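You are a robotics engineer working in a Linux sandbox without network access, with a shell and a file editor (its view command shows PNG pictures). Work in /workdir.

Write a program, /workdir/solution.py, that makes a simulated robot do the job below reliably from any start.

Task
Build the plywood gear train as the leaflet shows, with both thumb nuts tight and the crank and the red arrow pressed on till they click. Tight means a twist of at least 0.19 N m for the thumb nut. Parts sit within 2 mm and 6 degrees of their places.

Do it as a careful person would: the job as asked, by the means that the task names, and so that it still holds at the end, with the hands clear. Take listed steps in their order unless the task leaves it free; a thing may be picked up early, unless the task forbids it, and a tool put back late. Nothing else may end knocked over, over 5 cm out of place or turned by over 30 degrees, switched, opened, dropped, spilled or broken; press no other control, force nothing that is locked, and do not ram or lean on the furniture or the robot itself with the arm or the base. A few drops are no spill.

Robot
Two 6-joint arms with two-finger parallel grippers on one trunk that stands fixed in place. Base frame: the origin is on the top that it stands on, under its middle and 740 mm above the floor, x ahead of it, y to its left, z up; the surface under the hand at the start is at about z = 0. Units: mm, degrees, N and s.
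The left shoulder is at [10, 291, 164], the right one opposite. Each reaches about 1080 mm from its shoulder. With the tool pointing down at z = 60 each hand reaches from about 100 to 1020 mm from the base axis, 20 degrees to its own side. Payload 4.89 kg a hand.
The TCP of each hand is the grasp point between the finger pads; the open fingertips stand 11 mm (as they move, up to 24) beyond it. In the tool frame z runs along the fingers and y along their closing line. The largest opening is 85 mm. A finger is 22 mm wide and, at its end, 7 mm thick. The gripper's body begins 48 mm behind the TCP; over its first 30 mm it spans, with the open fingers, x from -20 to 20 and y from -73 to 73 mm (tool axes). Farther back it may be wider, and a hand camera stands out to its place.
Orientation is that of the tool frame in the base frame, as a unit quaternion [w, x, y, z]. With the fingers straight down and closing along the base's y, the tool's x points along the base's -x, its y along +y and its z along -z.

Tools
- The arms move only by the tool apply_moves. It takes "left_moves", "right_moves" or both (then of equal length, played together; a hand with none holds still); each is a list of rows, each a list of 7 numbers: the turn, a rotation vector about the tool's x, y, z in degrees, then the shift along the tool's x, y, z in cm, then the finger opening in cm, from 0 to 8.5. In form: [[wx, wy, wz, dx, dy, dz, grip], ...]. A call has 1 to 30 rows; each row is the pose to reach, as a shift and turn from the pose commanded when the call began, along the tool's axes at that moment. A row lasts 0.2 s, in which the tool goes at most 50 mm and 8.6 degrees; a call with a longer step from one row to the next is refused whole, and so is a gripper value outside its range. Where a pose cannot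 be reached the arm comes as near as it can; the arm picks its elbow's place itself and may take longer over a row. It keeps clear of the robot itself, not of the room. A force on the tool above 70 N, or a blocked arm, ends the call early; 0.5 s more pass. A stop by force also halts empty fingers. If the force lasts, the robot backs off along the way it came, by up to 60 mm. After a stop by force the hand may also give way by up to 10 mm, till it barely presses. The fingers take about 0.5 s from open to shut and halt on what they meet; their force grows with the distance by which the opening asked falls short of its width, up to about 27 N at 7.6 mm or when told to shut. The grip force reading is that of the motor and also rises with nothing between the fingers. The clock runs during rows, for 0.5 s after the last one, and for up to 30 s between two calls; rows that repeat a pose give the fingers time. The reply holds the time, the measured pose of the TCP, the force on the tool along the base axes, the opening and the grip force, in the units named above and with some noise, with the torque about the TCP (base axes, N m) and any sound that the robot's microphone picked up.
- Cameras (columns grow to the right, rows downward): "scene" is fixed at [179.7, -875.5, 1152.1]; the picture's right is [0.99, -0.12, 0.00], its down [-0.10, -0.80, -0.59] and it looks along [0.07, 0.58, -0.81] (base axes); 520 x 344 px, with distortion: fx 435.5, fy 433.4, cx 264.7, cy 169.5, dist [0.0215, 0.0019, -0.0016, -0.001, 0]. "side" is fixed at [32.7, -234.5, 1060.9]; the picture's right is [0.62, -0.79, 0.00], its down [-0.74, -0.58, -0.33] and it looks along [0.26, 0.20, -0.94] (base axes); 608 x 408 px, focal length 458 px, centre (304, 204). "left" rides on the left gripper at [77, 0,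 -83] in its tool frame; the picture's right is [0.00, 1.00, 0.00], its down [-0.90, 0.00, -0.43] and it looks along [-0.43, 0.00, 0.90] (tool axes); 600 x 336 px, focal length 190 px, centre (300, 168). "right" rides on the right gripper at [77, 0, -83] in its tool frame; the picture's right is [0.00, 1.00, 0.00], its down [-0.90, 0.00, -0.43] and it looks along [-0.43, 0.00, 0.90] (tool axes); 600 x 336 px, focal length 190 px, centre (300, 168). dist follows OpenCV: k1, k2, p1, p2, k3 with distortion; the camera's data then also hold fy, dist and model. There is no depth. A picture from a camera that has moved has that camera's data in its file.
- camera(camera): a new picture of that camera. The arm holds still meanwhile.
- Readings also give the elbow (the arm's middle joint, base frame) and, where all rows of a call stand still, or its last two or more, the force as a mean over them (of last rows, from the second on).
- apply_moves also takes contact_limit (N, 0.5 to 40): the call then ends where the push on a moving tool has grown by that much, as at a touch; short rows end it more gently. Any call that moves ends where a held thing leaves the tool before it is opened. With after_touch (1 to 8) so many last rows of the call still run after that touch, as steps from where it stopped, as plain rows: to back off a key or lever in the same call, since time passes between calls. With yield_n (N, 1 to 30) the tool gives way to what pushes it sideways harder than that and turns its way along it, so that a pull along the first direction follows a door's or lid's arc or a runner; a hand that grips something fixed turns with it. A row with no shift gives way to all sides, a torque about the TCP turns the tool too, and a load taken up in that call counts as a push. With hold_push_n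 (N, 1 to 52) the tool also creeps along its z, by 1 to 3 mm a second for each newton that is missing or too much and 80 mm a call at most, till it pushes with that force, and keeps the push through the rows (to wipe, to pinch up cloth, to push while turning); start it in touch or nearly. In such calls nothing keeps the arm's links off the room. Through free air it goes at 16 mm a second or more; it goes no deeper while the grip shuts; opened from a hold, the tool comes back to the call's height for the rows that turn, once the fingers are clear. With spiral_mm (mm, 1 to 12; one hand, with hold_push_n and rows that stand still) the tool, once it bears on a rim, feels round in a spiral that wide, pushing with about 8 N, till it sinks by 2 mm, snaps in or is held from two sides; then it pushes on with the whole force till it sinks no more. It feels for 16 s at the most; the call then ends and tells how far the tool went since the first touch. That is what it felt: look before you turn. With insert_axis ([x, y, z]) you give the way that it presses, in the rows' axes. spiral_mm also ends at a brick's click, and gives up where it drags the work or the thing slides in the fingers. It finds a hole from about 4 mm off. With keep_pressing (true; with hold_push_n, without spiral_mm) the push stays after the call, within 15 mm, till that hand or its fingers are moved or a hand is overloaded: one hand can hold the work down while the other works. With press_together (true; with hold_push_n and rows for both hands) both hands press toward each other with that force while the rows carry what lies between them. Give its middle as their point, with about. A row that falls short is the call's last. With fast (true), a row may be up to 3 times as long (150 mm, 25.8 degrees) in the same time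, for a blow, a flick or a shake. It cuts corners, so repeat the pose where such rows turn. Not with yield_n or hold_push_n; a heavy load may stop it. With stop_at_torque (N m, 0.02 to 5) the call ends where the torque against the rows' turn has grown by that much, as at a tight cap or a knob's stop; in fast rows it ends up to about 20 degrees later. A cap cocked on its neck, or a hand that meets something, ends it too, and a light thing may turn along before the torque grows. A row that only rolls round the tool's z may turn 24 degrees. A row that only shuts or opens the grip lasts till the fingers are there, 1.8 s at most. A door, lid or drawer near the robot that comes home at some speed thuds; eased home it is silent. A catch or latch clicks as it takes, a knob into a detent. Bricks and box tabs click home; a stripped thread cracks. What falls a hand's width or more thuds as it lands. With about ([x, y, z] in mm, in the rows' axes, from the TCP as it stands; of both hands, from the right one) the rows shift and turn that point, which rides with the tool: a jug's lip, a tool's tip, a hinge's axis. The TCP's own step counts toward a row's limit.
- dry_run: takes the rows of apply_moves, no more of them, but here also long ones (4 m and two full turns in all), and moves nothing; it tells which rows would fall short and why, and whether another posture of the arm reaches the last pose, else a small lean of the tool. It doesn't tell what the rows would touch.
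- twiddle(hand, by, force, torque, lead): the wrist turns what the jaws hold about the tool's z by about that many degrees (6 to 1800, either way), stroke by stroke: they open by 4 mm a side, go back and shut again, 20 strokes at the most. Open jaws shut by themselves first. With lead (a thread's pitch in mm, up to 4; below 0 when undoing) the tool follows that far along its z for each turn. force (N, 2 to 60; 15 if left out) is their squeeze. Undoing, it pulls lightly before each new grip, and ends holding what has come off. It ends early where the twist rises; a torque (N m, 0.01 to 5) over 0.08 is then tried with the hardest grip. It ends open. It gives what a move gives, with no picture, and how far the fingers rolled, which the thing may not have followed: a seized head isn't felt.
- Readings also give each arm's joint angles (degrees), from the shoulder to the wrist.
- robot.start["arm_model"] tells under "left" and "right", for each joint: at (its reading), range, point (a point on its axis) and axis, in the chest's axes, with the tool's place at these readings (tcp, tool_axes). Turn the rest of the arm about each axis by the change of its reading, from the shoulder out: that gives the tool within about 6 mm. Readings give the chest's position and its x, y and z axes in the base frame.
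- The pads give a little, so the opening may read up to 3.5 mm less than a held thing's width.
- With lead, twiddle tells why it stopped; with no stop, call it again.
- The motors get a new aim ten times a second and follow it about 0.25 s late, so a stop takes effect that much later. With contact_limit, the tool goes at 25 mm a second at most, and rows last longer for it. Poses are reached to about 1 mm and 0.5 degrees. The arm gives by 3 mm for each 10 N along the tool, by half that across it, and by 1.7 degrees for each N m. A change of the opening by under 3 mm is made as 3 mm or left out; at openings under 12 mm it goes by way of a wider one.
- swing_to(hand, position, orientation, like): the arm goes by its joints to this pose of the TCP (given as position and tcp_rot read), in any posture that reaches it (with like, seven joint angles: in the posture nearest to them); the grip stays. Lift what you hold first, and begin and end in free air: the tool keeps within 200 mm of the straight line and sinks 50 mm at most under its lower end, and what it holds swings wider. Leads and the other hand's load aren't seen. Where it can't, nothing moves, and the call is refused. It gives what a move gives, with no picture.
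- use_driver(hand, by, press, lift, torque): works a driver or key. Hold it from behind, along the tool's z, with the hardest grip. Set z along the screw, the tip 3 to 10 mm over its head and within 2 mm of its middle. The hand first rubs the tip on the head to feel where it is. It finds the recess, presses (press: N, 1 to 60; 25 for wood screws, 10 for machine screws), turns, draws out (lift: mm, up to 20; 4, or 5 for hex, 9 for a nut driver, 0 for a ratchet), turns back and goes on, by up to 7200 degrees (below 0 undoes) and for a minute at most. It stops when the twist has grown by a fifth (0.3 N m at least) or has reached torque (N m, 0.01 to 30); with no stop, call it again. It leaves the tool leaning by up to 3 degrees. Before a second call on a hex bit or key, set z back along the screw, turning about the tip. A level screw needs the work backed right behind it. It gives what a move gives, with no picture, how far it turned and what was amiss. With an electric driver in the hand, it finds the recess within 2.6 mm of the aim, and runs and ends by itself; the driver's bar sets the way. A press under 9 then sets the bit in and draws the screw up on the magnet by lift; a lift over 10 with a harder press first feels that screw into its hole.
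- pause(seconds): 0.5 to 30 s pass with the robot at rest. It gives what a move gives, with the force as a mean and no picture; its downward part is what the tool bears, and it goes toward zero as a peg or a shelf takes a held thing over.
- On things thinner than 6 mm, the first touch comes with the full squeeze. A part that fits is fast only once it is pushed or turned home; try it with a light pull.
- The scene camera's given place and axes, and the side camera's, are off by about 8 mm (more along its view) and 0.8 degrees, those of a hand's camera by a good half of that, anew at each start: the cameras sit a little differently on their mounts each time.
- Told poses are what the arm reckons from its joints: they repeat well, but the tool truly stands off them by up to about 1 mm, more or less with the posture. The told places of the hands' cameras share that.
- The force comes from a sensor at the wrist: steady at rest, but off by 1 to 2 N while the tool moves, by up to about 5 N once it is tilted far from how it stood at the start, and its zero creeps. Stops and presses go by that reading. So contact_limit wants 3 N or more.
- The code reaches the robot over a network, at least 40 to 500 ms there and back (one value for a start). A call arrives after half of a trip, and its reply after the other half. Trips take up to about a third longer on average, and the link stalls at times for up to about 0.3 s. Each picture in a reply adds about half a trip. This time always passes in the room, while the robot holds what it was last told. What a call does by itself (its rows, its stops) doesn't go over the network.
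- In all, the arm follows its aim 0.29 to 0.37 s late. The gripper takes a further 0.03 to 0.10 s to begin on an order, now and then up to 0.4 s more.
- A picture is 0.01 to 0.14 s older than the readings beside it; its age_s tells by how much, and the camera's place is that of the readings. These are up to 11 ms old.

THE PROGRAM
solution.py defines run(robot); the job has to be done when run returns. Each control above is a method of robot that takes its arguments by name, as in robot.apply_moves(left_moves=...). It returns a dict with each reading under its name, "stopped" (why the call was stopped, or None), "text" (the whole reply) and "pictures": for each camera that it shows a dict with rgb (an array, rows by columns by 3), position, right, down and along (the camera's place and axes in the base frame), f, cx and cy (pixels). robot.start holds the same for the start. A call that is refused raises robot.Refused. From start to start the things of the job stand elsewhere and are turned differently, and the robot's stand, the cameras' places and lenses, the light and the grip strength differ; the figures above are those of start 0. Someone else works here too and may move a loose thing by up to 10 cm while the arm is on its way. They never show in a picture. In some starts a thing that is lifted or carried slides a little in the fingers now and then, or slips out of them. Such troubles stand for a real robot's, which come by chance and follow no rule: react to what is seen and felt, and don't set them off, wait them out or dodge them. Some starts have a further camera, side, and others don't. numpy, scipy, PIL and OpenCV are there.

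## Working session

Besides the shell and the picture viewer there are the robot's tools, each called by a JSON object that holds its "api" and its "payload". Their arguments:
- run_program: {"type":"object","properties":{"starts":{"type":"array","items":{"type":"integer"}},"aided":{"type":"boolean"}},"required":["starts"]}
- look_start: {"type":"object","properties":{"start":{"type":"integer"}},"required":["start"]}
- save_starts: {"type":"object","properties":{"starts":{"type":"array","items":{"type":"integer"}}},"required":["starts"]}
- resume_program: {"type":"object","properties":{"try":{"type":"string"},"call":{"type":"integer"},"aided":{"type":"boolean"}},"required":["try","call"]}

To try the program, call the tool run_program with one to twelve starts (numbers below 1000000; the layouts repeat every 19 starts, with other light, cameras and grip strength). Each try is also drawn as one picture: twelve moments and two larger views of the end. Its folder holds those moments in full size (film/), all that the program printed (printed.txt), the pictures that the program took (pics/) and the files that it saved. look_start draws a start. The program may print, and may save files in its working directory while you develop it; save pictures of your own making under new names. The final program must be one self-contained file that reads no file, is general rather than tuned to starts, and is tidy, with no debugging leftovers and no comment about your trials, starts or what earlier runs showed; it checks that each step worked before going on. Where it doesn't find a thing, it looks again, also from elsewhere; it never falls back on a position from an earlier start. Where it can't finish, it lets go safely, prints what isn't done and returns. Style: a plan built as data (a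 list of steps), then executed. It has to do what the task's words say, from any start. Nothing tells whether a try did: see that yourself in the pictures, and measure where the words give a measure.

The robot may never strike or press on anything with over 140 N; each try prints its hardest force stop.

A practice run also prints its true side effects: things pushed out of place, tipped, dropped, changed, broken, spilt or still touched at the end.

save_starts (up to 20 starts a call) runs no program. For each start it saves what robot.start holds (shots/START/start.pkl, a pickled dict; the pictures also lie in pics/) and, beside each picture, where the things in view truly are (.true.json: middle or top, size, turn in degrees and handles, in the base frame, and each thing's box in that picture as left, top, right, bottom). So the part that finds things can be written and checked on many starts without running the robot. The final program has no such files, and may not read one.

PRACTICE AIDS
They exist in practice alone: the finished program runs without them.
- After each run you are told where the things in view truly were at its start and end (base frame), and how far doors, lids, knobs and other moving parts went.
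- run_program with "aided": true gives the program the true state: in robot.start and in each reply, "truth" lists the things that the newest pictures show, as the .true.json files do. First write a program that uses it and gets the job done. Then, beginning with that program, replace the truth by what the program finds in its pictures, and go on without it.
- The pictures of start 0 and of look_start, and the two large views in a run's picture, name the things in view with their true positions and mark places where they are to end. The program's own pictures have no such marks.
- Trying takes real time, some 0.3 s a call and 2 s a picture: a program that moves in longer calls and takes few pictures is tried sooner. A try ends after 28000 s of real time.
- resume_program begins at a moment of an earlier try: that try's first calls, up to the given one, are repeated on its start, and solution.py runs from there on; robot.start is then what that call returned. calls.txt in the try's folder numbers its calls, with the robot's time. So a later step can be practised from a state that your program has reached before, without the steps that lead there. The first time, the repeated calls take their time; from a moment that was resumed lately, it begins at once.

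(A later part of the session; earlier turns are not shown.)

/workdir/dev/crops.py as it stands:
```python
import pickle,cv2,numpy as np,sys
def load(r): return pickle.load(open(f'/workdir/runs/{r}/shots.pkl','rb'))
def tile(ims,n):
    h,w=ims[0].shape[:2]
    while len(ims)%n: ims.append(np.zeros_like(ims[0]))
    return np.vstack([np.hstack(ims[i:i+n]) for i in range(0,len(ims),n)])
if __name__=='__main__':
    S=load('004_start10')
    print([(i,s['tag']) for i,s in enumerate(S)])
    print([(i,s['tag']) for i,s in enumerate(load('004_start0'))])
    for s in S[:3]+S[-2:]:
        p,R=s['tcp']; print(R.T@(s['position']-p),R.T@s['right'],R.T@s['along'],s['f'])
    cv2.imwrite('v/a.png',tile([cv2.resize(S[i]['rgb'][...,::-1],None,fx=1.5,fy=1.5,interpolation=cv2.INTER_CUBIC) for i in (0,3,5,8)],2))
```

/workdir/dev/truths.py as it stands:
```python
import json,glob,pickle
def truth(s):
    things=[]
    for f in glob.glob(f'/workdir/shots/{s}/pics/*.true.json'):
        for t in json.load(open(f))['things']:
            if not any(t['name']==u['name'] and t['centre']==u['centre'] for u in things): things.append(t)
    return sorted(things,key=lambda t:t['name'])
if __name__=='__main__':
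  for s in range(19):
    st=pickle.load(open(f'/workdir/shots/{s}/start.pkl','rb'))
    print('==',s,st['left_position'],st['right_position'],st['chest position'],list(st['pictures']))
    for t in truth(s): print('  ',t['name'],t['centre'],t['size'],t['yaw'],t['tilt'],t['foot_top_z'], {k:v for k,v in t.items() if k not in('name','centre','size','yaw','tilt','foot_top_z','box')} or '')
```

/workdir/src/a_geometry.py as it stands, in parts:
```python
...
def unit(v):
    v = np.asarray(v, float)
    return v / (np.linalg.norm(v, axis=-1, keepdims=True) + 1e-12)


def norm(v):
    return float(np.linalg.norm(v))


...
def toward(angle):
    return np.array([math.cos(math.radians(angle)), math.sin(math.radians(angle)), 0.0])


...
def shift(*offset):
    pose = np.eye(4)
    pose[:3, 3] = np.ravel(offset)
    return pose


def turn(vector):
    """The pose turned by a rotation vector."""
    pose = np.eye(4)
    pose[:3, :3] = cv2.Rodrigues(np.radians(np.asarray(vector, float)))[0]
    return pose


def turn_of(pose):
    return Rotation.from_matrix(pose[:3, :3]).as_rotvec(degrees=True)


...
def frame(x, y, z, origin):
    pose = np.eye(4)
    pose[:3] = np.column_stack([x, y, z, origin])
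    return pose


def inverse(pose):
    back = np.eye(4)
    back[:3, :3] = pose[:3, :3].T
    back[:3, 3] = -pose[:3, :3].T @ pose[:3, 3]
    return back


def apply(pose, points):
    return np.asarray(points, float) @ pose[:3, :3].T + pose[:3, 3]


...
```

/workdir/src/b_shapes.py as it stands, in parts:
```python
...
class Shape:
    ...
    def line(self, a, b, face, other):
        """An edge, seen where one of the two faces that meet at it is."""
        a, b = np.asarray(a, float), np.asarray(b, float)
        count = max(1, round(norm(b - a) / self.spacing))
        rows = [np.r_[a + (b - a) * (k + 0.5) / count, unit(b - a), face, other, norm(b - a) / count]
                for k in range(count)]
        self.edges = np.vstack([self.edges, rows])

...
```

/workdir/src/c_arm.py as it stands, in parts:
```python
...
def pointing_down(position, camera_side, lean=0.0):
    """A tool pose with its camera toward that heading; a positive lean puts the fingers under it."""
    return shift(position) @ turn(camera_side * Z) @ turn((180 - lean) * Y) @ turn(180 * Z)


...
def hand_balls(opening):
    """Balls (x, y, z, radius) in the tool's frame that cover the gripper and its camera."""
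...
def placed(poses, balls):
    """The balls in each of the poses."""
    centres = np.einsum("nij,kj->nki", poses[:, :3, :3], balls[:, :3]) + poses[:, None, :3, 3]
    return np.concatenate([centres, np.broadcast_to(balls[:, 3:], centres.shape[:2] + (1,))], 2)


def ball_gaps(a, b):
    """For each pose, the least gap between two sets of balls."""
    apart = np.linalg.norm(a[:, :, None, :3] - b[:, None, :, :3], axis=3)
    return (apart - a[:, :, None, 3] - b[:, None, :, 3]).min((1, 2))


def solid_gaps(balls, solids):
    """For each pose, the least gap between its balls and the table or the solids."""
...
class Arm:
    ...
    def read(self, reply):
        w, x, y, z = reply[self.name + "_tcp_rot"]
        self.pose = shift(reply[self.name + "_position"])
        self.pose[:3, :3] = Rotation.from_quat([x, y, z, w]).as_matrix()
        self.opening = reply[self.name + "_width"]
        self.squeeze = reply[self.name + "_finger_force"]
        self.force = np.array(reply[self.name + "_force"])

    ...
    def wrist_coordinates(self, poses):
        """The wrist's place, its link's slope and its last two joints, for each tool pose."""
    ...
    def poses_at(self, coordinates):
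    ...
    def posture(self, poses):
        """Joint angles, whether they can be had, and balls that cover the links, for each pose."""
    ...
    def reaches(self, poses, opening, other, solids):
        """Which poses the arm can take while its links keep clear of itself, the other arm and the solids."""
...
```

View /workdir/start0/pics/000_side.png

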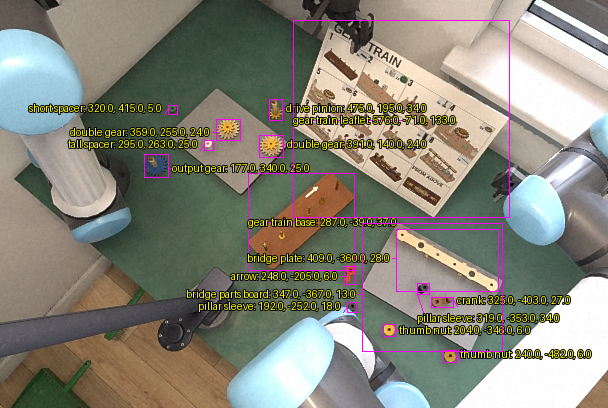

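```bash
cd /workdir; python - <<'E'
import sys; sys.path.insert(0,'dev')
from truths import truth
ab={'arrow':'arr','bridge parts board':'BB','bridge plate':'br','crank':'cr','double gear':'dg','drive pinion':'pin','gear train base':'BASE','gear train leaflet':'LEAF','output gear':'out','pillar sleeve':'sl','short spacer':'ss','tall spacer':'ts','thumb nut':'nut','gear parts board':'GB'}
for s in range(19):
    print(s,' '.join('%s(%d,%d,%d|%d%s)'%(ab.get(t['name'],t['name']),*t['centre'][:2],t['foot_top_z'][0],t['yaw'],(' t%d'%t['tilt'] if t['tilt'] else '')) for t in truth(s) if t['name'] not in('tall spacer','bridge plate','crank')))
E
python - <<'E'
import sys; sys.path.insert(0,'/workdir/dev')
from crops import *
S=load('004_start10')
print([(i,s['tag'][:6],s['cam'][0]) for i,s in enumerate(S)])
cv2.imwrite('/workdir/v/a.png',tile([S[i]['rgb'][...,::-1] for i in (0,3,9,13,30,42)],2))
E
```

```text
0 arr(248,-205,0|107 t180) BB(347,-367,0|-83) dg(359,255,16|-25) dg(391,140,16|80) pin(475,195,0|13) BASE(287,-39,0|170) LEAF(576,-71,0|-88) out(177,340,0|-135) sl(192,-252,0|-161) sl(319,-353,16|39) ss(320,415,0|49) nut(204,-346,0|-174) nut(240,-482,0|131 t180)
1 arr(274,-430,0|12) dg(362,341,16|-78) dg(208,252,-3|71 t20) pin(472,361,0|169) GB(318,332,0|-91) BASE(308,38,0|-87) LEAF(604,50,0|-90) out(422,196,-2|43 t22) sl(205,125,0|-34) sl(313,-234,16|-85) ss(229,519,0|-45) nut(221,-47,0|-6) nut(441,-108,0|115)
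2 arr(224,-408,0|-89) BB(284,-250,0|-87) dg(315,345,16|-78) dg(400,311,0|18) pin(145,263,0|88) GB(271,336,0|-91) BASE(231,34,0|176) LEAF(563,1,0|-91) out(327,530,0|-24) sl(137,-79,0|-24) sl(295,-237,16|-167) nut(357,-76,0|39) nut(232,-101,0|-169)
3 arr(207,-64,0|-120) BB(320,-255,0|-90) dg(365,359,16|-76) dg(167,161,0|-113) pin(297,432,16|-77) BASE(312,42,0|-91) LEAF(594,25,0|-89) out(216,302,0|1 t29) sl(441,-333,0|20) sl(336,-243,16|-123) nut(197,-157,0|-62) nut(187,-312,0|51)
4 arr(206,-59,0|163) dg(355,445,16|-74) dg(221,175,0|-43) pin(445,550,0|-106) GB(312,433,0|-87) BASE(327,146,0|-92) LEAF(589,197,0|-94) out(224,547,16|128) sl(426,-81,0|-149) sl(290,-97,16|27) ss(311,519,16|174) nut(322,-327,0|-65) nut(200,-172,0|50)
5 arr(250,-122,16|27) dg(370,404,16|135) dg(197,46,0|-176) pin(412,645,-12|2 t101) GB(326,453,0|-89) BASE(274,168,0|178) LEAF(598,115,0|-90) out(219,280,0|0) sl(195,-55,0|145) sl(315,-141,16|-168) ss(481,464,0|-89) nut(291,17,0|-115) nut(395,32,0|175)
6 arr(163,-157,0|-155) dg(361,249,16|-79) dg(465,253,0|20) pin(361,422,-12|1 t101) GB(316,241,0|-92) BASE(275,-51,0|-81) LEAF(618,-100,0|-90) out(427,149,-2|-84 t21) sl(167,62,0|119) sl(297,-331,16|-88) ss(243,356,16|-72) nut(250,-536,0|-86) nut(166,-253,0|64)
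7 arr(148,-348,0|-161) dg(305,341,16|14) dg(172,-63,0|125) pin(187,475,0|-76) GB(270,290,0|-90) BASE(292,3,0|-84) LEAF(561,-45,0|-90) out(160,363,-4|28 t24) sl(149,-298,0|-29) sl(288,-276,16|45) ss(129,297,0|-76) nut(391,-186,0|52) nut(239,-430,16|-173)
8 arr(299,-501,0|55) dg(367,217,16|-4) dg(177,278,0|61) pin(386,360,16|-77) GB(320,240,0|-90) BASE(330,-49,0|-45) LEAF(574,-10,0|-91) out(180,135,0|-31) sl(171,-259,0|120) sl(307,-331,16|137) ss(210,385,0|-171) nut(267,-217,16|41) nut(475,-369,0|-3)
9 arr(172,-90,0|88) dg(364,350,16|-77) dg(174,185,0|-52) pin(277,507,0|-142) GB(320,340,0|-90) BASE(314,50,0|76) LEAF(608,17,0|-90) out(197,415,-2|-161 t17) sl(442,-191,0|-38) sl(322,-203,16|-90) ss(394,280,16|55) nut(261,-424,0|79) nut(198,-206,0|91 t180)
10 arr(277,-181,16|106) BB(330,-271,0|-89) dg(355,390,16|-108) dg(168,274,0|-83) pin(334,235,16|69) BASE(295,71,0|33) LEAF(585,99,0|-85) out(415,252,16|-64) sl(337,-389,16|17) sl(288,-227,16|-83) ss(196,411,0|129) nut(198,-139,0|92) nut(370,-86,0|36)
11 arr(153,-221,0|-151) BB(270,-255,0|-90) dg(319,384,16|-79) dg(315,521,-3|-118 t19) pin(413,375,0|12) BASE(268,55,0|-168) LEAF(523,86,0|-90) out(388,303,0|87 t19) sl(364,-77,0|-53) sl(295,-269,16|-170) ss(326,192,0|-10) nut(396,-307,0|40) nut(410,-208,0|75)
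12 arr(440,-204,0|118) dg(354,194,16|-6) dg(232,387,-3|-113 t19) pin(382,398,0|-96) GB(302,247,0|-85) BASE(321,-31,0|-154) LEAF(602,-36,0|-85) out(258,170,16|-78) sl(431,-357,0|148) sl(334,-377,16|76) ss(404,270,0|23) nut(211,-426,-7|62 t62) nut(220,-185,0|-50)
13 arr(414,-10,0|-80) dg(364,400,16|-77) dg(351,558,0|98) pin(438,544,0|-117) GB(320,390,0|-90) BASE(320,95,0|-90) LEAF(581,140,0|-89) out(210,215,0|-138) sl(250,-189,16|131) sl(309,-146,16|-87) ss(397,297,16|27) nut(283,-390,0|-24) nut(183,-160,0|-156 t180)
14 arr(243,-441,16|103) dg(308,198,16|85) dg(186,55,0|53) pin(478,236,0|170) GB(308,259,0|-73) BASE(281,-86,0|-6) LEAF(601,-94,0|-91) out(153,324,0|159) sl(448,-435,0|-55) sl(325,-316,16|6) ss(222,242,16|112) nut(445,-267,0|-138) nut(190,-242,0|148 t180)
15 arr(432,-100,0|46) BB(315,-160,0|-92) dg(364,450,16|-77) dg(180,290,0|85) pin(155,544,-19|-88 t101) BASE(311,139,0|-97) LEAF(603,127,0|-94) out(305,349,16|33) sl(452,-228,0|-74) sl(318,-108,16|-92) ss(357,583,0|-24) nut(318,-67,16|167) nut(215,-165,-6|112 t45)
16 arr(307,-143,16|-156) BB(299,-269,0|-90) dg(346,356,16|-81) dg(180,364,0|55) pin(250,165,0|-178) BASE(324,62,0|-2) LEAF(612,96,0|-90) out(380,245,16|-161) sl(370,-50,0|12) sl(315,-241,16|-59) ss(465,427,0|-157) nut(172,-120,0|4) nut(431,-238,0|5)
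17 arr(193,-392,0|27) BB(347,-320,0|-82) dg(364,300,16|-77) dg(201,301,-2|-75 t16) pin(465,244,0|26) GB(320,290,0|-90) BASE(322,-9,0|-99) LEAF(595,-20,0|-96) out(407,176,16|2) sl(421,-155,0|-84) sl(324,-284,16|-147) nut(340,-429,16|1) nut(230,-343,0|-37 t180)
18 arr(289,-553,0|-15) dg(364,250,16|-77) dg(235,144,16|111) pin(461,188,0|-166) GB(320,240,0|-90) BASE(287,-57,0|67) LEAF(614,-39,0|-90) out(368,160,16|-90) sl(467,-356,0|-105) sl(336,-303,16|-87) ss(433,107,0|-31) nut(183,-270,0|-165) nut(208,-391,0|-168)
[(0, 'gear t', 'l'), (1, 'gear t', 'l'), (2, 'gear t', 'l'), (3, 'gear t', 'l'), (4, 'gear t', 'l'), (5, 'gear t', 'l'), (6, 'gear t', 'l'), (7, 'gear t', 'l'), (8, 'gear t', 'l'), (9, 'drive ', 'l'), (10, 'drive ', 'l'), (11, 'drive ', 'l'), (12, 'double', 'l'), (13, 'double', 'l'), (14, 'double', 'l'), (15, 'output', 'l'), (16, 'output', 'l'), (17, 'output', 'l'), (18, 'tall s', 'l'), (19, 'tall s', 'l'), (20, 'tall s', 'l'), (21, 'gear t', 'r'), (22, 'gear t', 'r'), (23, 'gear t', 'r'), (24, 'gear t', 'r'), (25, 'gear t', 'r'), (26, 'pillar', 'r'), (27, 'pillar', 'r'), (28, 'pillar', 'r'), (29, 'pillar', 'r'), (30, 'pillar', 'r'), (31, 'pillar', 'r'), (32, 'bridge', 'r'), (33, 'bridge', 'r'), (34, 'bridge', 'r'), (35, 'thumb ', 'r'), (36, 'thumb ', 'r'), (37, 'thumb ', 'r'), (38, 'thumb ', 'r'), (39, 'thumb ', 'r'), (40, 'thumb ', 'r'), (41, 'crank', 'r'), (42, 'crank', 'r'), (43, 'crank', 'r'), (44, 'arrow', 'r'), (45, 'arrow', 'r'), (46, 'arrow', 'r')]
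```

View /workdir/v/a.png

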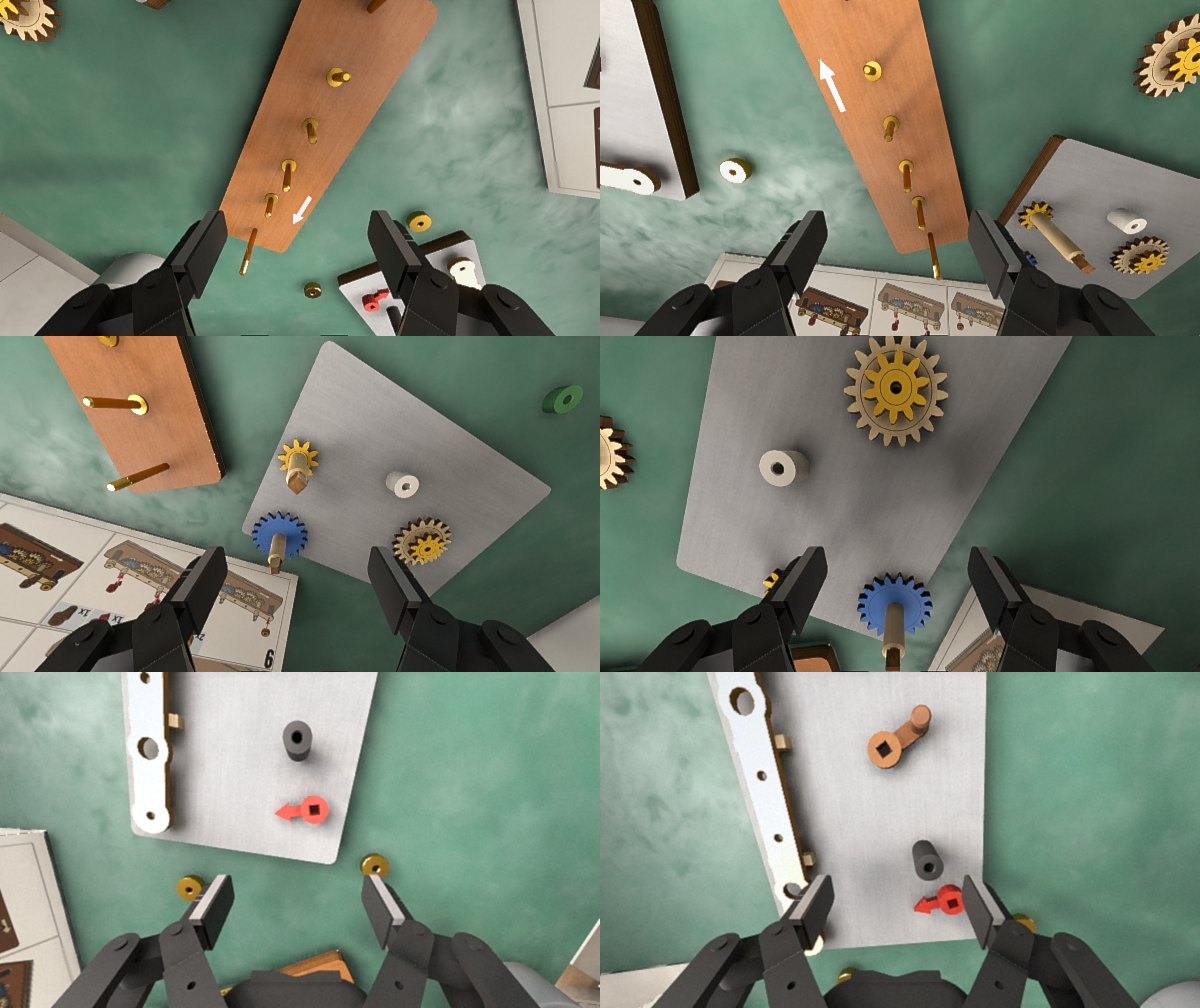

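```bash
cd /workdir; python - <<'E'
import pickle,cv2,numpy as np
ims=[]
for s in (4,5,6,7,14,15):
    st=pickle.load(open(f'shots/{s}/start.pkl','rb'))
    p=st['pictures']['scene']; im=cv2.resize(p['rgb'][...,::-1],None,fx=1.25,fy=1.25,interpolation=cv2.INTER_CUBIC)
    R=np.array([p['right'],p['down'],p['along']])
    def px(P):
        q=R@(np.array(P,float)-p['position']); return tuple(((q[:2]/q[2]*p['f']+[p['cx'],p['cy']])*1.25).astype(int).tolist())
    for y in(600,700,800,900): cv2.line(im,px((0,y,0)),px((700,y,0)),(255,0,255),1)
    for x in(600,700): cv2.line(im,px((x,-400,0)),px((x,900,0)),(255,255,0),1)
    cv2.line(im,px((0,0,0)),px((0,0,500)),(0,0,255),1)
    cv2.putText(im,str(s),(5,20),0,.7,(0,0,255),2)
    ims.append(im)
cv2.imwrite('v/a.png',np.vstack([np.hstack(ims[i:i+2]) for i in(0,2,4)]))
E
```

```text
(no output)
```

View /workdir/v/a.png

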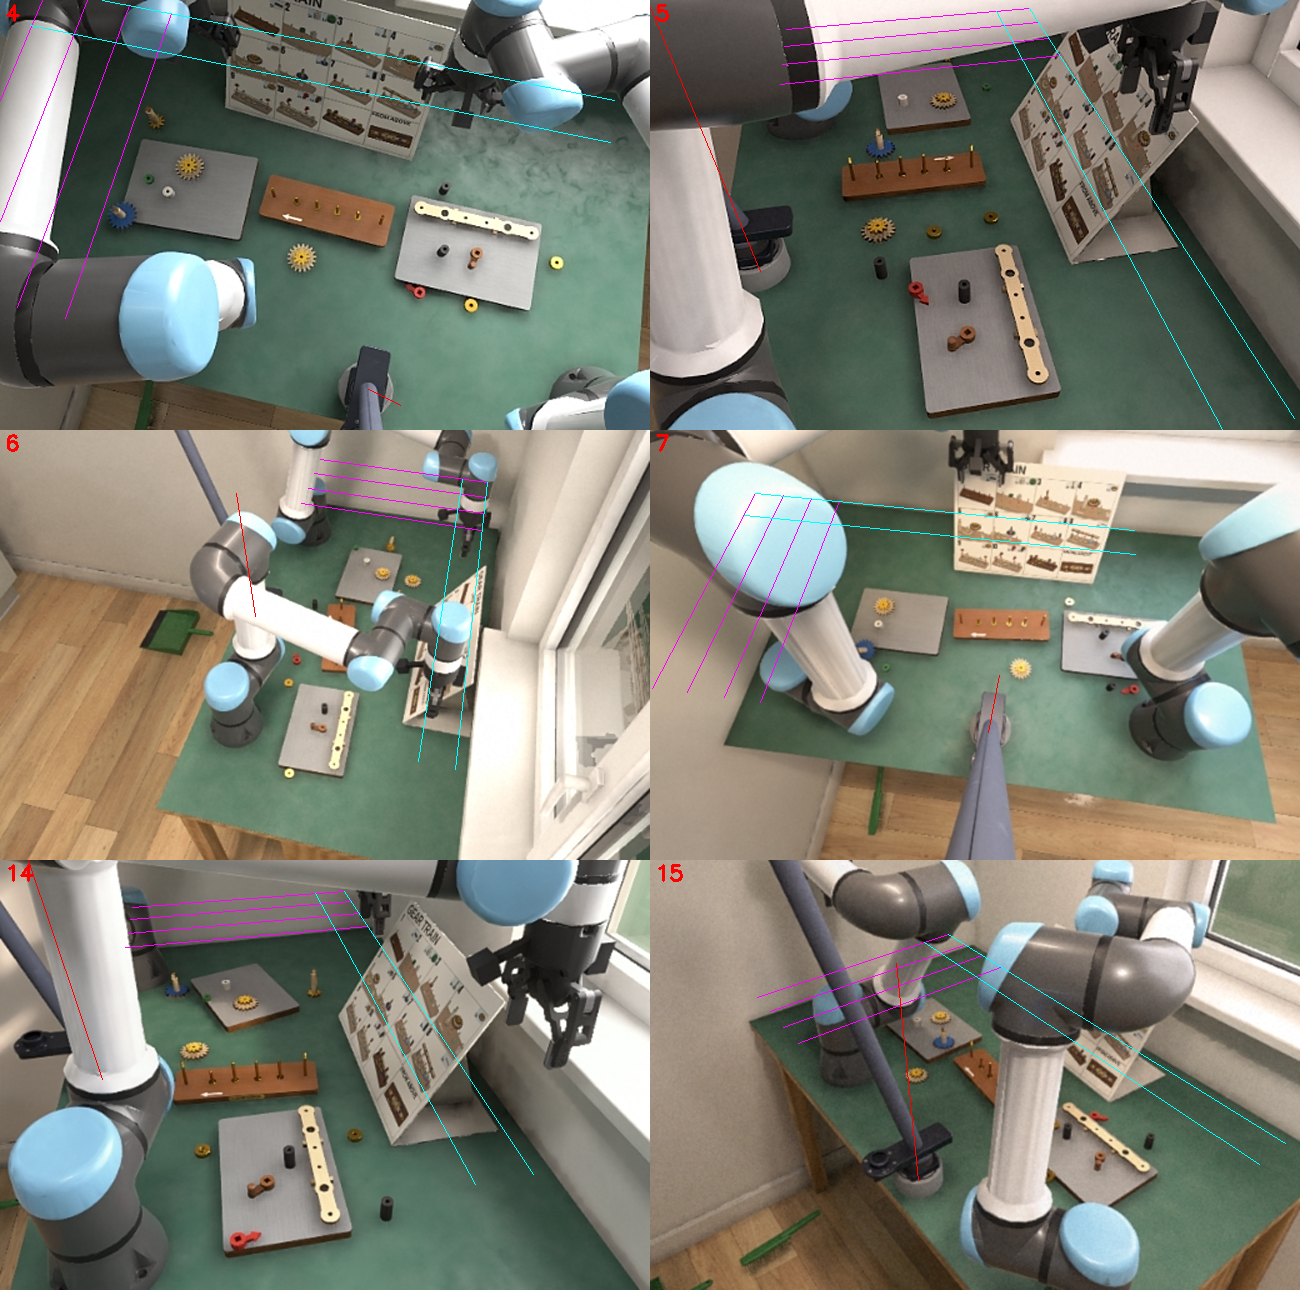

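```bash
cd /workdir; cat > src/e_rig.py <<'E'


# ----------------------------------------------------------------------------
# Moving the arms among the known things.
# ----------------------------------------------------------------------------

CRUISE = 125.0      # on longer ways, all of the hand and its load stays above this
MAST = [box(-110, 75, -48, 48, 0, 110), box(-300, 25, -25, 25, 100, 1000)]


class Trouble(Exception):
    """Something did not go as planned."""


def straight(start, goal, step=4.0):
    """Poses on the straight way from one pose to another, without the first."""
    way, twist = goal[:3, 3] - start[:3, 3], turn_of(inverse(start) @ goal)
    count = max(1, math.ceil(max(norm(way) / step, norm(twist) / 2.5)))
    return np.array([shift(way * k / count) @ start @ turn(twist * k / count) for k in range(1, count + 1)])


def spaced(start, poses, stride):
    """As few of the poses as make rows of at most that stride."""
    rows, last, previous = [], start, None
    for pose in poses:
        step = inverse(last) @ pose
        if previous is not None and (norm(step[:3, 3]) > stride or norm(turn_of(step)) > 8.2):
            rows.append(previous)
            last = previous
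        previous = pose
    return rows + [previous]


class Rig:
    """The robot, and what is known of the table."""

    def __init__(self, robot):
        self.robot = robot
        self.arms = [Arm(name, robot.start) for name in ("left", "right")]
        self.things = []
        self.walls = []

    def other(self, arm):
        return self.arms[arm is self.arms[0]]

    def solids(self, *but):
        return MAST + self.walls + [solid for thing in self.things if thing not in but for solid in thing.solids()]

    def call(self, control, **arguments):
        try:
            reply = getattr(self.robot, control)(**arguments)
        except self.robot.Refused as refusal:
            raise Trouble(f"the robot refused a move: {refusal}")
        for arm in self.arms:
            arm.read(reply)
        return reply

    def play(self, arm, poses, **options):
        """One row for each pose. Returns the reply of the last call made."""
        for first in range(0, len(poses), 30):
            steps = inverse(arm.pose) @ np.array(poses[first:first + 30])
            rows = [[*map(float, turn_of(step)), *map(float, step[:3, 3] / 10), arm.grip / 10] for step in steps]
            reply = self.call("apply_moves", **{arm.name + "_moves": rows}, **options)
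            if reply["stopped"]:
                break
        return reply

    def follow(self, arm, poses, stride=44.0):
        reply = self.play(arm, spaced(arm.pose, poses, stride))
        miss = inverse(arm.pose) @ poses[-1]
        if reply["stopped"] or norm(miss[:3, 3]) > 8 or norm(turn_of(miss)) > 3:
            raise Trouble(f"the {arm.name} hand did not arrive ({reply['stopped'] or 'out of reach'})")

    def glide(self, arm, goal, stride=25.0):
        self.follow(arm, straight(arm.pose, goal), stride)

    def feel(self, arm, goal, limit, stride=4.0):
        """Goes straight toward the goal. Returns whether it met something on the way."""
        return bool(self.play(arm, straight(arm.pose, goal, stride), contact_limit=limit)["stopped"])

    def set_grip(self, arm, opening):
        arm.grip = float(np.clip(opening, 0, OPEN))
        self.play(arm, [arm.pose])

    def gaps(self, arm, poses, opening, solids, load=None):
        """For each pose, the room around the hand and its load; below zero where the arm can't take it."""
        balls = hand_balls(opening)
        if load is not None:
            balls = np.vstack([balls, np.column_stack([load, np.zeros(len(load))])])
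        gaps = solid_gaps(placed(poses, balls), solids)
        return np.where(arm.reaches(poses, opening, self.other(arm).balls(), solids), gaps, -1000.0)

    def routes(self, arm, goal, load):
        """Ways to the goal, the shortest first: straight, then up, over and down at growing heights."""
        ends = np.array([arm.pose, goal])
        start, end = arm.wrist_coordinates(ends)
        hanging = np.vstack([hand_balls(arm.opening)[:56, :3]] + ([] if load is None else [load]))
        lowest = min(apply(pose, hanging)[:, 2].min() for pose in ends)
        cruise = CRUISE + TOOL_LENGTH + np.linalg.norm(hanging, axis=1)[hanging[:, 2] > 0].max()
        if lowest > CRUISE or norm(goal[:2, 3] - arm.pose[:2, 3]) < 90:
            yield self.sweep(arm, [start, end], False)
        for rise, curved in itertools.product((0, 60, 130, 210), (False, True)):
            height = max(start[2], end[2], cruise) + rise
            above = [np.r_[place[:2], height, place[3:]] for place in (start, end)]
            yield self.sweep(arm, [start, *above, end], curved)

    @staticmethod
    def sweep(arm, corners, curved):
        """Tool poses along wrist coordinates; a curved way keeps its distance from the arm's foot."""
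        way = []
        for a, b in zip(corners, corners[1:]):
            share = np.linspace(0, 1, 2 + int(norm(b[:3] - a[:3]) / 11 + np.abs(b[3:] - a[3:]).sum() / 2))[1:, None]
            leg = a + (b - a) * share
            if curved:
                p, q = (complex(*(place[:2] - arm.root[:2])) for place in (a, b))
                arc = p * (q / p) ** share[:, 0]
                leg[:, :2] = arm.root[:2] + np.column_stack([arc.real, arc.imag])
            way.append(leg)
        return arm.poses_at(np.vstack(way))

    def route(self, arm, goal):
        """A clear way to the goal, or None."""
        load = None if arm.load is None else apply(arm.hold, arm.load.kind.hull)
        solids = self.solids(arm.load)
        here, there = self.gaps(arm, np.array([arm.pose, goal]), arm.opening, solids, load)
        if there < 0:
            return None
        for way in self.routes(arm, goal, load):
            gaps = self.gaps(arm, way, arm.opening, solids, load)
            gone, left = (np.linalg.norm(way[:, :3, 3] - pose[:3, 3], axis=1) for pose in (arm.pose, goal))
            needed = np.minimum(15, np.minimum(np.where(gone < 130, here, 15), np.where(left < 130, there, 15)) - 1)
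            if (gaps >= needed).all() and gaps[-1] >= 0:
                return way
        return None

    def travel(self, arm, goal):
        way = self.route(arm, goal)
        if way is None:
            raise Trouble(f"there is no clear way for the {arm.name} hand")
        self.follow(arm, way)
E
cat > dev/build.py <<'E'
import sys,glob
def build(extra=None,mods=None):
    fs=sorted(glob.glob('/workdir/src/*.py'))
    if mods: fs=[f for f in fs if f.split('/')[-1][0] in mods]
    s=''.join(open(f).read() for f in fs)
    if extra: s+='\n\n'+''.join(open(e).read() for e in extra)
    return s
if __name__=='__main__':
    open('/workdir/solution.py','w').write(build(sys.argv[1:]))
E
cat > dev/t1.py <<'E'
import sys,pickle,time
def run(robot):
    sys.stdout=open('log.txt','w')
    rig=Rig(robot); shots=[]
    def shot(arm,tag):
        p=dict(robot.camera(camera=arm.name)['pictures'][arm.name]); p.update(cam=arm.name,tag=tag,tool=arm.pose.copy(),width=arm.opening,other=rig.other(arm).pose.copy())
        shots.append(p)
        T=frame(p['right'],p['down'],p['along'],p['position'])@inverse(CAMERA_MOUNT)
        print(tag,arm.name,'cam-tcp',np.round(T[:3,3]-arm.pose[:3,3],2),np.round(turn_of(inverse(arm.pose)@T),2))
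    for arm in rig.arms:
        rig.glide(arm,shift(0,0,max(0,340-arm.pose[2,3]))@arm.pose,44)
    rig.walls=[box(400,800,-900,900,0,280)]
    todo=list(rig.arms)
    for k in range(4):
        for arm in list(todo):
            way=rig.route(arm,pointing_down((330,250*arm.side,340),180))
            if way is not None: rig.follow(arm,way); todo.remove(arm)
    print('todo',todo)
    for arm in rig.arms: shot(arm,'high')
    for arm in rig.arms:
        rig.travel(arm,pointing_down((330,300*arm.side,340),180+60*arm.side)); shot(arm,'high2')
    pickle.dump(shots,open('shots.pkl','wb'))
    # reach check
    if abs(robot.start['left_position'][0]-554.1)<1:
      out=[]
      arm=rig.arms[1]
      rng=np.random.default_rng(0)
      n=0
      while n<260:
        R=rng.uniform(105,260); az=rng.uniform(-20,85); z=rng.choice([25,60,130]); side=az+180+rng.choice([0,0,0,180,180,90,-90])+rng.uniform(-30,30); lean=rng.uniform(-50,50)
        goal=pointing_down(arm.root*[1,1,0]+R*toward(az)+z*Z,side,lean)
        j,possible,links=arm.posture(goal[None])
        hand=hand_balls(40); hb=placed(goal[None],np.vstack([hand[hand[:,3]>15],(0,0,0,22+40/2.5)]))
        g1=ball_gaps(hb,links[:,:25])[0]; g2=ball_gaps(links[:,26:],links[:,:13])[0]
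        if not possible[0] or min(g1,g2)<-35 or min(g1,g2)>45: continue
        n+=1
        up=shift(0,0,0)@goal; a,b=arm.wrist_coordinates(np.array([arm.pose,goal]))
        way=rig.sweep(arm,[a,b+np.r_[unit(b[:2]-arm.root[:2])*120,60,0,0,0],b],True); way=way[np.unique(np.linspace(0,len(way)-1,6).astype(int))[1:]]
        rows=[[*map(float,turn_of(s)),*map(float,s[:3,3]/10),4.0] for s in inverse(arm.pose)@way]
        try: r=robot.dry_run(right_moves=rows)
        except robot.Refused as e: print('refused',e); continue
        out.append((goal,g1,g2,r['text'],len(rows)))
      pickle.dump(out,open('dry.pkl','wb'))
    sys.stdout.flush()
E
python dev/build.py dev/t1.py; python -c "import solution"
```

```text
(no output)
```

{"api": "run_program", "payload": {"starts": [0,4,5,6,7,14]}}

```text
start 0: the program ran to its end; ended at 60 s after 270 calls; force stops 0; side effects: none; picture: runs/006_start0/film.png
truly, at the start (base frame, mm): gear train base middle [287.0, -39.0, 37.0], turned 170.0 degrees; drive pinion middle [475.0, 195.0, 34.0], turned 13.0 degrees; double gear middle [359.0, 255.0, 24.0], turned -25.0 degrees; double gear middle [391.0, 140.0, 24.0], turned 80.0 degrees; output gear middle [177.0, 340.0, 25.0], turned -135.0 degrees; short spacer middle [320.0, 415.0, 5.0], turned 49.0 degrees; tall spacer middle [295.0, 263.0, 25.0], turned -92.0 degrees; pillar sleeve middle [192.0, -252.0, 18.0], turned -161.0 degrees; pillar sleeve middle [319.0, -353.0, 34.0], turned 39.0 degrees; bridge plate middle [409.0, -360.0, 28.0], turned -83.0 degrees; thumb nut middle [204.0, -346.0, 6.0], turned -174.0 degrees; thumb nut middle [240.0, -482.0, 6.0], turned 131.0 degrees; crank middle [325.0, -403.0, 27.0], turned 46.0 degrees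; arrow middle [248.0, -205.0, 6.0], turned 107.0 degrees; gear train leaflet middle [576.0, -71.0, 133.0], turned -88.0 degrees; bridge parts board middle [347.0, -367.0, 13.0], turned -83.0 degrees
truly, at the end (base frame, mm): gear train base middle [287.0, -39.0, 37.0], turned 170.0 degrees; drive pinion middle [475.0, 195.0, 34.0], turned 13.0 degrees; double gear middle [359.0, 255.0, 24.0], turned -25.0 degrees; double gear middle [391.0, 140.0, 24.0], turned 80.0 degrees; output gear middle [177.0, 340.0, 25.0], turned -135.0 degrees; short spacer middle [320.0, 415.0, 5.0], turned 49.0 degrees; tall spacer middle [295.0, 263.0, 25.0], turned -92.0 degrees; pillar sleeve middle [192.0, -252.0, 18.0], turned -161.0 degrees; pillar sleeve middle [319.0, -353.0, 34.0], turned 39.0 degrees; bridge plate middle [409.0, -360.0, 28.0], turned -83.0 degrees; thumb nut middle [204.0, -346.0, 6.0], turned -174.0 degrees; thumb nut middle [240.0, -482.0, 6.0], turned 131.0 degrees; crank middle [325.0, -403.0, 27.0], turned 46.0 degrees; arrow middle [248.0, -205.0, 6.0], turned 107.0 degrees; gear parts board middle [340.0, 239.0, 8.0], turned -92.0 degrees; bridge parts board middle [347.0, -367.0, 13.0], turned -83.0 degrees

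start 4: the program ran to its end; ended at 11 s after 10 calls; force stops 0; side effects: none; picture: runs/006_start4/film.png
truly, at the start (base frame, mm): gear train base middle [327.0, 146.0, 37.0], turned -92.0 degrees; drive pinion middle [445.0, 550.0, 34.0], turned -106.0 degrees; double gear middle [355.0, 445.0, 24.0], turned -74.0 degrees; double gear middle [221.0, 175.0, 8.0], turned -43.0 degrees; output gear middle [224.0, 547.0, 41.0], turned 128.0 degrees; short spacer middle [311.0, 519.0, 21.0], turned 174.0 degrees; tall spacer middle [290.0, 469.0, 25.0], turned -49.0 degrees; pillar sleeve middle [426.0, -81.0, 18.0], turned -149.0 degrees; pillar sleeve middle [290.0, -97.0, 34.0], turned 27.0 degrees; bridge plate middle [368.0, -152.0, 28.0], turned -91.0 degrees; thumb nut middle [322.0, -327.0, 6.0], turned -65.0 degrees; thumb nut middle [200.0, -172.0, 6.0], turned 50.0 degrees; crank middle [291.0, -163.0, 27.0], turned -103.0 degrees; arrow middle [206.0, -59.0, 6.0], turned 163.0 degrees; gear train leaflet middle [589.0, 197.0, 133.0], turned -94.0 degrees; gear parts board middle [312.0, 433.0, 8.0], turned -87.0 degrees
truly, at the end (base frame, mm): gear train base middle [327.0, 146.0, 37.0], turned -92.0 degrees; drive pinion middle [445.0, 550.0, 34.0], turned -106.0 degrees; double gear middle [355.0, 445.0, 24.0], turned -74.0 degrees; double gear middle [221.0, 175.0, 8.0], turned -43.0 degrees; output gear middle [224.0, 547.0, 41.0], turned 128.0 degrees; short spacer middle [311.0, 519.0, 21.0], turned 174.0 degrees; tall spacer middle [290.0, 469.0, 25.0], turned -49.0 degrees; pillar sleeve middle [426.0, -81.0, 18.0], turned -149.0 degrees; pillar sleeve middle [290.0, -97.0, 34.0], turned 27.0 degrees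; bridge plate middle [368.0, -152.0, 28.0], turned -91.0 degrees; thumb nut middle [322.0, -327.0, 6.0], turned -65.0 degrees; thumb nut middle [200.0, -172.0, 6.0], turned 50.0 degrees; crank middle [291.0, -163.0, 27.0], turned -103.0 degrees; arrow middle [206.0, -59.0, 6.0], turned 163.0 degrees; gear parts board middle [312.0, 433.0, 8.0], turned -87.0 degrees; bridge parts board middle [306.0, -151.0, 13.0], turned -91.0 degrees

start 5: the program ran to its end; ended at 14 s after 10 calls; force stops 0; side effects: none; picture: runs/006_start5/film.png
truly, at the start (base frame, mm): gear train base middle [274.0, 168.0, 37.0], turned 178.0 degrees; drive pinion middle [412.0, 645.0, 11.0], turned 2.0 degrees; double gear middle [370.0, 404.0, 24.0], turned 135.0 degrees; double gear middle [197.0, 46.0, 8.0], turned -176.0 degrees; output gear middle [219.0, 280.0, 25.0], turned 0.0 degrees; short spacer middle [481.0, 464.0, 5.0], turned -89.0 degrees; tall spacer middle [282.0, 415.0, 25.0], turned 93.0 degrees; pillar sleeve middle [195.0, -55.0, 18.0], turned 145.0 degrees; pillar sleeve middle [315.0, -141.0, 34.0], turned -168.0 degrees; bridge plate middle [390.0, -181.0, 28.0], turned -92.0 degrees; thumb nut middle [291.0, 17.0, 6.0], turned -115.0 degrees; thumb nut middle [395.0, 32.0, 6.0], turned 175.0 degrees; crank middle [297.0, -214.0, 27.0], turned -62.0 degrees; arrow middle [250.0, -122.0, 22.0], turned 27.0 degrees; gear train leaflet middle [598.0, 115.0, 133.0], turned -90.0 degrees; gear parts board middle [326.0, 453.0, 8.0], turned -89.0 degrees
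truly, at the end (base frame, mm): gear train base middle [274.0, 168.0, 37.0], turned 178.0 degrees; drive pinion middle [412.0, 645.0, 11.0], turned 2.0 degrees; double gear middle [370.0, 404.0, 24.0], turned 135.0 degrees; double gear middle [197.0, 46.0, 8.0], turned -176.0 degrees; output gear middle [219.0, 280.0, 25.0], turned 0.0 degrees; short spacer middle [481.0, 464.0, 5.0], turned -89.0 degrees; tall spacer middle [282.0, 415.0, 25.0], turned 93.0 degrees; pillar sleeve middle [195.0, -55.0, 18.0], turned 145.0 degrees; pillar sleeve middle [315.0, -141.0, 34.0], turned -168.0 degrees; bridge plate middle [390.0, -181.0, 28.0], turned -92.0 degrees; thumb nut middle [291.0, 17.0, 6.0], turned -115.0 degrees; thumb nut middle [395.0, 32.0, 6.0], turned 175.0 degrees; crank middle [297.0, -214.0, 27.0], turned -62.0 degrees; arrow middle [250.0, -122.0, 22.0], turned 27.0 degrees; bridge parts board middle [328.0, -179.0, 13.0], turned -92.0 degrees; gear parts board middle [326.0, 453.0, 8.0], turned -89.0 degrees

start 6: the program ran to its end; ended at 12 s after 10 calls; force stops 0; side effects: none; picture: runs/006_start6/film.png
truly, at the start (base frame, mm): gear train base middle [275.0, -51.0, 37.0], turned -81.0 degrees; drive pinion middle [361.0, 422.0, 11.0], turned 1.0 degrees; double gear middle [361.0, 249.0, 24.0], turned -79.0 degrees; double gear middle [465.0, 253.0, 8.0], turned 20.0 degrees; output gear middle [427.0, 149.0, 34.0], turned -84.0 degrees; short spacer middle [243.0, 356.0, 21.0], turned -72.0 degrees; tall spacer middle [296.0, 290.0, 25.0], turned -154.0 degrees; pillar sleeve middle [167.0, 62.0, 18.0], turned 119.0 degrees; pillar sleeve middle [297.0, -331.0, 34.0], turned -88.0 degrees; bridge plate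 middle [359.0, -380.0, 28.0], turned -88.0 degrees; thumb nut middle [250.0, -536.0, 6.0], turned -86.0 degrees; thumb nut middle [166.0, -253.0, 6.0], turned 64.0 degrees; crank middle [294.0, -389.0, 27.0], turned -88.0 degrees; arrow middle [163.0, -157.0, 6.0], turned -155.0 degrees; gear train leaflet middle [618.0, -100.0, 133.0], turned -90.0 degrees; gear parts board middle [316.0, 241.0, 8.0], turned -92.0 degrees
truly, at the end (base frame, mm): gear train base middle [275.0, -51.0, 37.0], turned -81.0 degrees; drive pinion middle [361.0, 422.0, 11.0], turned 1.0 degrees; double gear middle [361.0, 249.0, 24.0], turned -79.0 degrees; double gear middle [465.0, 253.0, 8.0], turned 20.0 degrees; output gear middle [427.0, 149.0, 34.0], turned -84.0 degrees; short spacer middle [243.0, 356.0, 21.0], turned -72.0 degrees; tall spacer middle [296.0, 290.0, 25.0], turned -154.0 degrees; pillar sleeve middle [167.0, 62.0, 18.0], turned 119.0 degrees; pillar sleeve middle [297.0, -331.0, 34.0], turned -88.0 degrees; bridge plate middle [359.0, -380.0, 28.0], turned -88.0 degrees; thumb nut middle [250.0, -536.0, 6.0], turned -86.0 degrees; thumb nut middle [166.0, -253.0, 6.0], turned 64.0 degrees; crank middle [294.0, -389.0, 27.0], turned -88.0 degrees; arrow middle [163.0, -157.0, 6.0], turned -155.0 degrees; gear parts board middle [316.0, 241.0, 8.0], turned -92.0 degrees; bridge parts board middle [297.0, -383.0, 13.0], turned -88.0 degrees

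start 7: the program ran to its end; ended at 36 s after 270 calls; force stops 0; side effects: none; picture: runs/006_start7/film.png
truly, at the start (base frame, mm): gear train base middle [292.0, 3.0, 37.0], turned -84.0 degrees; drive pinion middle [187.0, 475.0, 34.0], turned -76.0 degrees; double gear middle [305.0, 341.0, 24.0], turned 14.0 degrees; double gear middle [172.0, -63.0, 8.0], turned 125.0 degrees; output gear middle [160.0, 363.0, 35.0], turned 28.0 degrees; short spacer middle [129.0, 297.0, 5.0], turned -76.0 degrees; tall spacer middle [243.0, 339.0, 25.0], turned 49.0 degrees; pillar sleeve middle [149.0, -298.0, 18.0], turned -29.0 degrees; pillar sleeve middle [288.0, -276.0, 34.0], turned 45.0 degrees; bridge plate middle [332.0, -305.0, 28.0], turned -90.0 degrees; thumb nut middle [391.0, -186.0, 6.0], turned 52.0 degrees; thumb nut middle [239.0, -430.0, 22.0], turned -173.0 degrees; crank middle [234.0, -320.0, 27.0], turned 179.0 degrees; arrow middle [148.0, -348.0, 6.0], turned -161.0 degrees; gear train leaflet middle [561.0, -45.0, 133.0], turned -90.0 degrees; gear parts board middle [270.0, 290.0, 8.0], turned -90.0 degrees
truly, at the end (base frame, mm): gear train base middle [292.0, 3.0, 37.0], turned -84.0 degrees; drive pinion middle [187.0, 475.0, 34.0], turned -76.0 degrees; double gear middle [305.0, 341.0, 24.0], turned 14.0 degrees; double gear middle [172.0, -63.0, 8.0], turned 125.0 degrees; output gear middle [160.0, 363.0, 35.0], turned 28.0 degrees; short spacer middle [129.0, 297.0, 5.0], turned -76.0 degrees; tall spacer middle [243.0, 339.0, 25.0], turned 49.0 degrees; pillar sleeve middle [149.0, -298.0, 18.0], turned -29.0 degrees; pillar sleeve middle [288.0, -276.0, 34.0], turned 45.0 degrees; bridge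 plate middle [332.0, -305.0, 28.0], turned -90.0 degrees; thumb nut middle [391.0, -186.0, 6.0], turned 52.0 degrees; thumb nut middle [239.0, -430.0, 22.0], turned -173.0 degrees; crank middle [234.0, -320.0, 27.0], turned 179.0 degrees; arrow middle [148.0, -348.0, 6.0], turned -161.0 degrees; bridge parts board middle [270.0, -305.0, 13.0], turned -90.0 degrees; gear parts board middle [270.0, 290.0, 8.0], turned -90.0 degrees

start 14: the program ran to its end; ended at 12 s after 10 calls; force stops 0; side effects: none; picture: runs/006_start14/film.png
truly, at the start (base frame, mm): gear train base middle [281.0, -86.0, 37.0], turned -6.0 degrees; drive pinion middle [478.0, 236.0, 34.0], turned 170.0 degrees; double gear middle [308.0, 198.0, 24.0], turned 85.0 degrees; double gear middle [186.0, 55.0, 8.0], turned 53.0 degrees; output gear middle [153.0, 324.0, 25.0], turned 159.0 degrees; short spacer middle [222.0, 242.0, 21.0], turned 112.0 degrees; tall spacer middle [272.0, 286.0, 25.0], turned -161.0 degrees; pillar sleeve middle [448.0, -435.0, 18.0], turned -55.0 degrees; pillar sleeve middle [325.0, -316.0, 34.0], turned 6.0 degrees; bridge plate middle [368.0, -323.0, 28.0], turned -92.0 degrees; thumb nut middle [445.0, -267.0, 6.0], turned -138.0 degrees; thumb nut middle [190.0, -242.0, 6.0], turned 148.0 degrees; crank middle [274.0, -355.0, 27.0], turned -62.0 degrees; arrow middle [243.0, -441.0, 22.0], turned 103.0 degrees; gear train leaflet middle [601.0, -94.0, 133.0], turned -91.0 degrees; gear parts board middle [308.0, 259.0, 8.0], turned -73.0 degrees
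truly, at the end (base frame, mm): gear train base middle [281.0, -86.0, 37.0], turned -6.0 degrees; drive pinion middle [478.0, 236.0, 34.0], turned 170.0 degrees; double gear middle [308.0, 198.0, 24.0], turned 85.0 degrees; double gear middle [186.0, 55.0, 8.0], turned 53.0 degrees; output gear middle [153.0, 324.0, 25.0], turned 159.0 degrees; short spacer middle [222.0, 242.0, 21.0], turned 112.0 degrees; tall spacer middle [272.0, 286.0, 25.0], turned -161.0 degrees; pillar sleeve middle [448.0, -435.0, 18.0], turned -55.0 degrees; pillar sleeve middle [325.0, -316.0, 34.0], turned 6.0 degrees; bridge plate middle [368.0, -323.0, 28.0], turned -92.0 degrees; thumb nut middle [445.0, -267.0, 6.0], turned -138.0 degrees; thumb nut middle [190.0, -242.0, 6.0], turned 148.0 degrees; crank middle [274.0, -355.0, 27.0], turned -62.0 degrees; arrow middle [243.0, -441.0, 22.0], turned 103.0 degrees; bridge parts board middle [306.0, -320.0, 13.0], turned -92.0 degrees; gear parts board middle [308.0, 259.0, 8.0], turned -73.0 degrees
```

```bash
cd /workdir; cat runs/006_start{0,4,14}/log.txt; python - <<'E'
import pickle,re,numpy as np,collections
exec(open('solution.py').read())
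for s in(0,7):
    D=pickle.load(open(f'runs/006_start{s}/dry.pkl','rb'))
    c=collections.Counter(re.sub(r'-?\d+\.?\d*','#',d[3])[:260] for d in D)
    for k,v in c.most_common(6): print(v,k)
    for lo in range(-35,45,10):
        x=[('fall short' in d[3]) for d in D if lo<=d[1]<lo+10 and d[2]>20]; y=[('fall short' in d[3]) for d in D if lo<=d[2]<lo+10 and d[1]>20]
        print(lo,len(x),sum(x),'|',len(y),sum(y))
E
```

```text
todo []
high left cam-tcp [0.17 0.53 0.48] [ 0.06 -0.07 -0.07]
high right cam-tcp [-1.14 -0.34 -0.63] [-0.04  0.21 -0.06]
high2 left cam-tcp [0.31 0.38 0.23] [ 0.1   0.13 -0.01]
high2 right cam-tcp [-0.9  -0.64 -0.69] [ 0.02  0.01 -0.04]
todo []
high left cam-tcp [0.42 0.16 0.62] [0.   0.1  0.04]
high right cam-tcp [-1.44  0.96 -1.13] [0.06 0.21 0.07]
high2 left cam-tcp [0.3  0.29 0.58] [-0.1   0.07  0.1 ]
high2 right cam-tcp [-2.05  0.49 -1.3 ] [0.11 0.02 0.06]
todo []
high left cam-tcp [ 0.21 -0.04  0.52] [0.01 0.13 0.01]
high right cam-tcp [ 0.53  0.9  -0.88] [-0.03  0.21 -0.09]
high2 left cam-tcp [ 0.19 -0.15  0.18] [-0.13  0.06 -0.06]
high2 right cam-tcp [-0.04  0.84 -1.  ] [ 0.09  0.04 -0.05]
132 every row is in reach
93 right hand would fall short: row # (row #: the arm would meet the robot's body; short by # mm and # degrees; no clear posture reaches the last pose from here; it does with the tool turned by [#, #, #] degrees about the base axes)
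10 right hand would fall short: row #, # (row #: joint # at its end (# is at the shoulder); short by # mm and # degrees; no clear posture reaches the last pose from here; it does with the tool turned by [#, #, #] degrees about the base axes)
9 right hand would fall short: row # (row #: the arm would meet the robot's body; short by # mm and # degrees; no clear posture reaches the last pose from here)
4 right hand would fall short: row #, # (row #: joint # at its end (# is at the shoulder); short by # mm and # degrees; another posture of the arm reaches the last pose)
3 right hand would fall short: row # (row #: joint # at its end (# is at the shoulder); short by # mm and # degrees; no clear posture reaches the last pose from here; it does with the tool turned by [#, #, #] degrees about the base axes)
-35 7 7 | 0 0
-25 12 12 | 0 0
-15 21 20 | 0 0
-5 25 20 | 0 0
5 47 28 | 0 0
15 41 20 | 0 0
25 44 12 | 6 6
35 55 5 | 10 5
132 every row is in reach
92 right hand would fall short: row # (row #: the arm would meet the robot's body; short by # mm and # degrees; no clear posture reaches the last pose from here; it does with the tool turned by [#, #, #] degrees about the base axes)
10 right hand would fall short: row # (row #: the arm would meet the robot's body; short by # mm and # degrees; no clear posture reaches the last pose from here)
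9 right hand would fall short: row #, # (row #: joint # at its end (# is at the shoulder); short by # mm and # degrees; no clear posture reaches the last pose from here; it does with the tool turned by [#, #, #] degrees about the base axes)
5 right hand would fall short: row #, # (row #: joint # at its end (# is at the shoulder); short by # mm and # degrees; another posture of the arm reaches the last pose)
3 right hand would fall short: row # (row #: joint # at its end (# is at the shoulder); short by # mm and # degrees; no clear posture reaches the last pose from here; it does with the tool turned by [#, #, #] degrees about the base axes)
-35 7 7 | 0 0
-25 12 12 | 0 0
-15 21 20 | 0 0
-5 25 20 | 0 0
5 48 29 | 0 0
15 39 20 | 0 0
25 46 11 | 6 6
35 54 5 | 11 4
```

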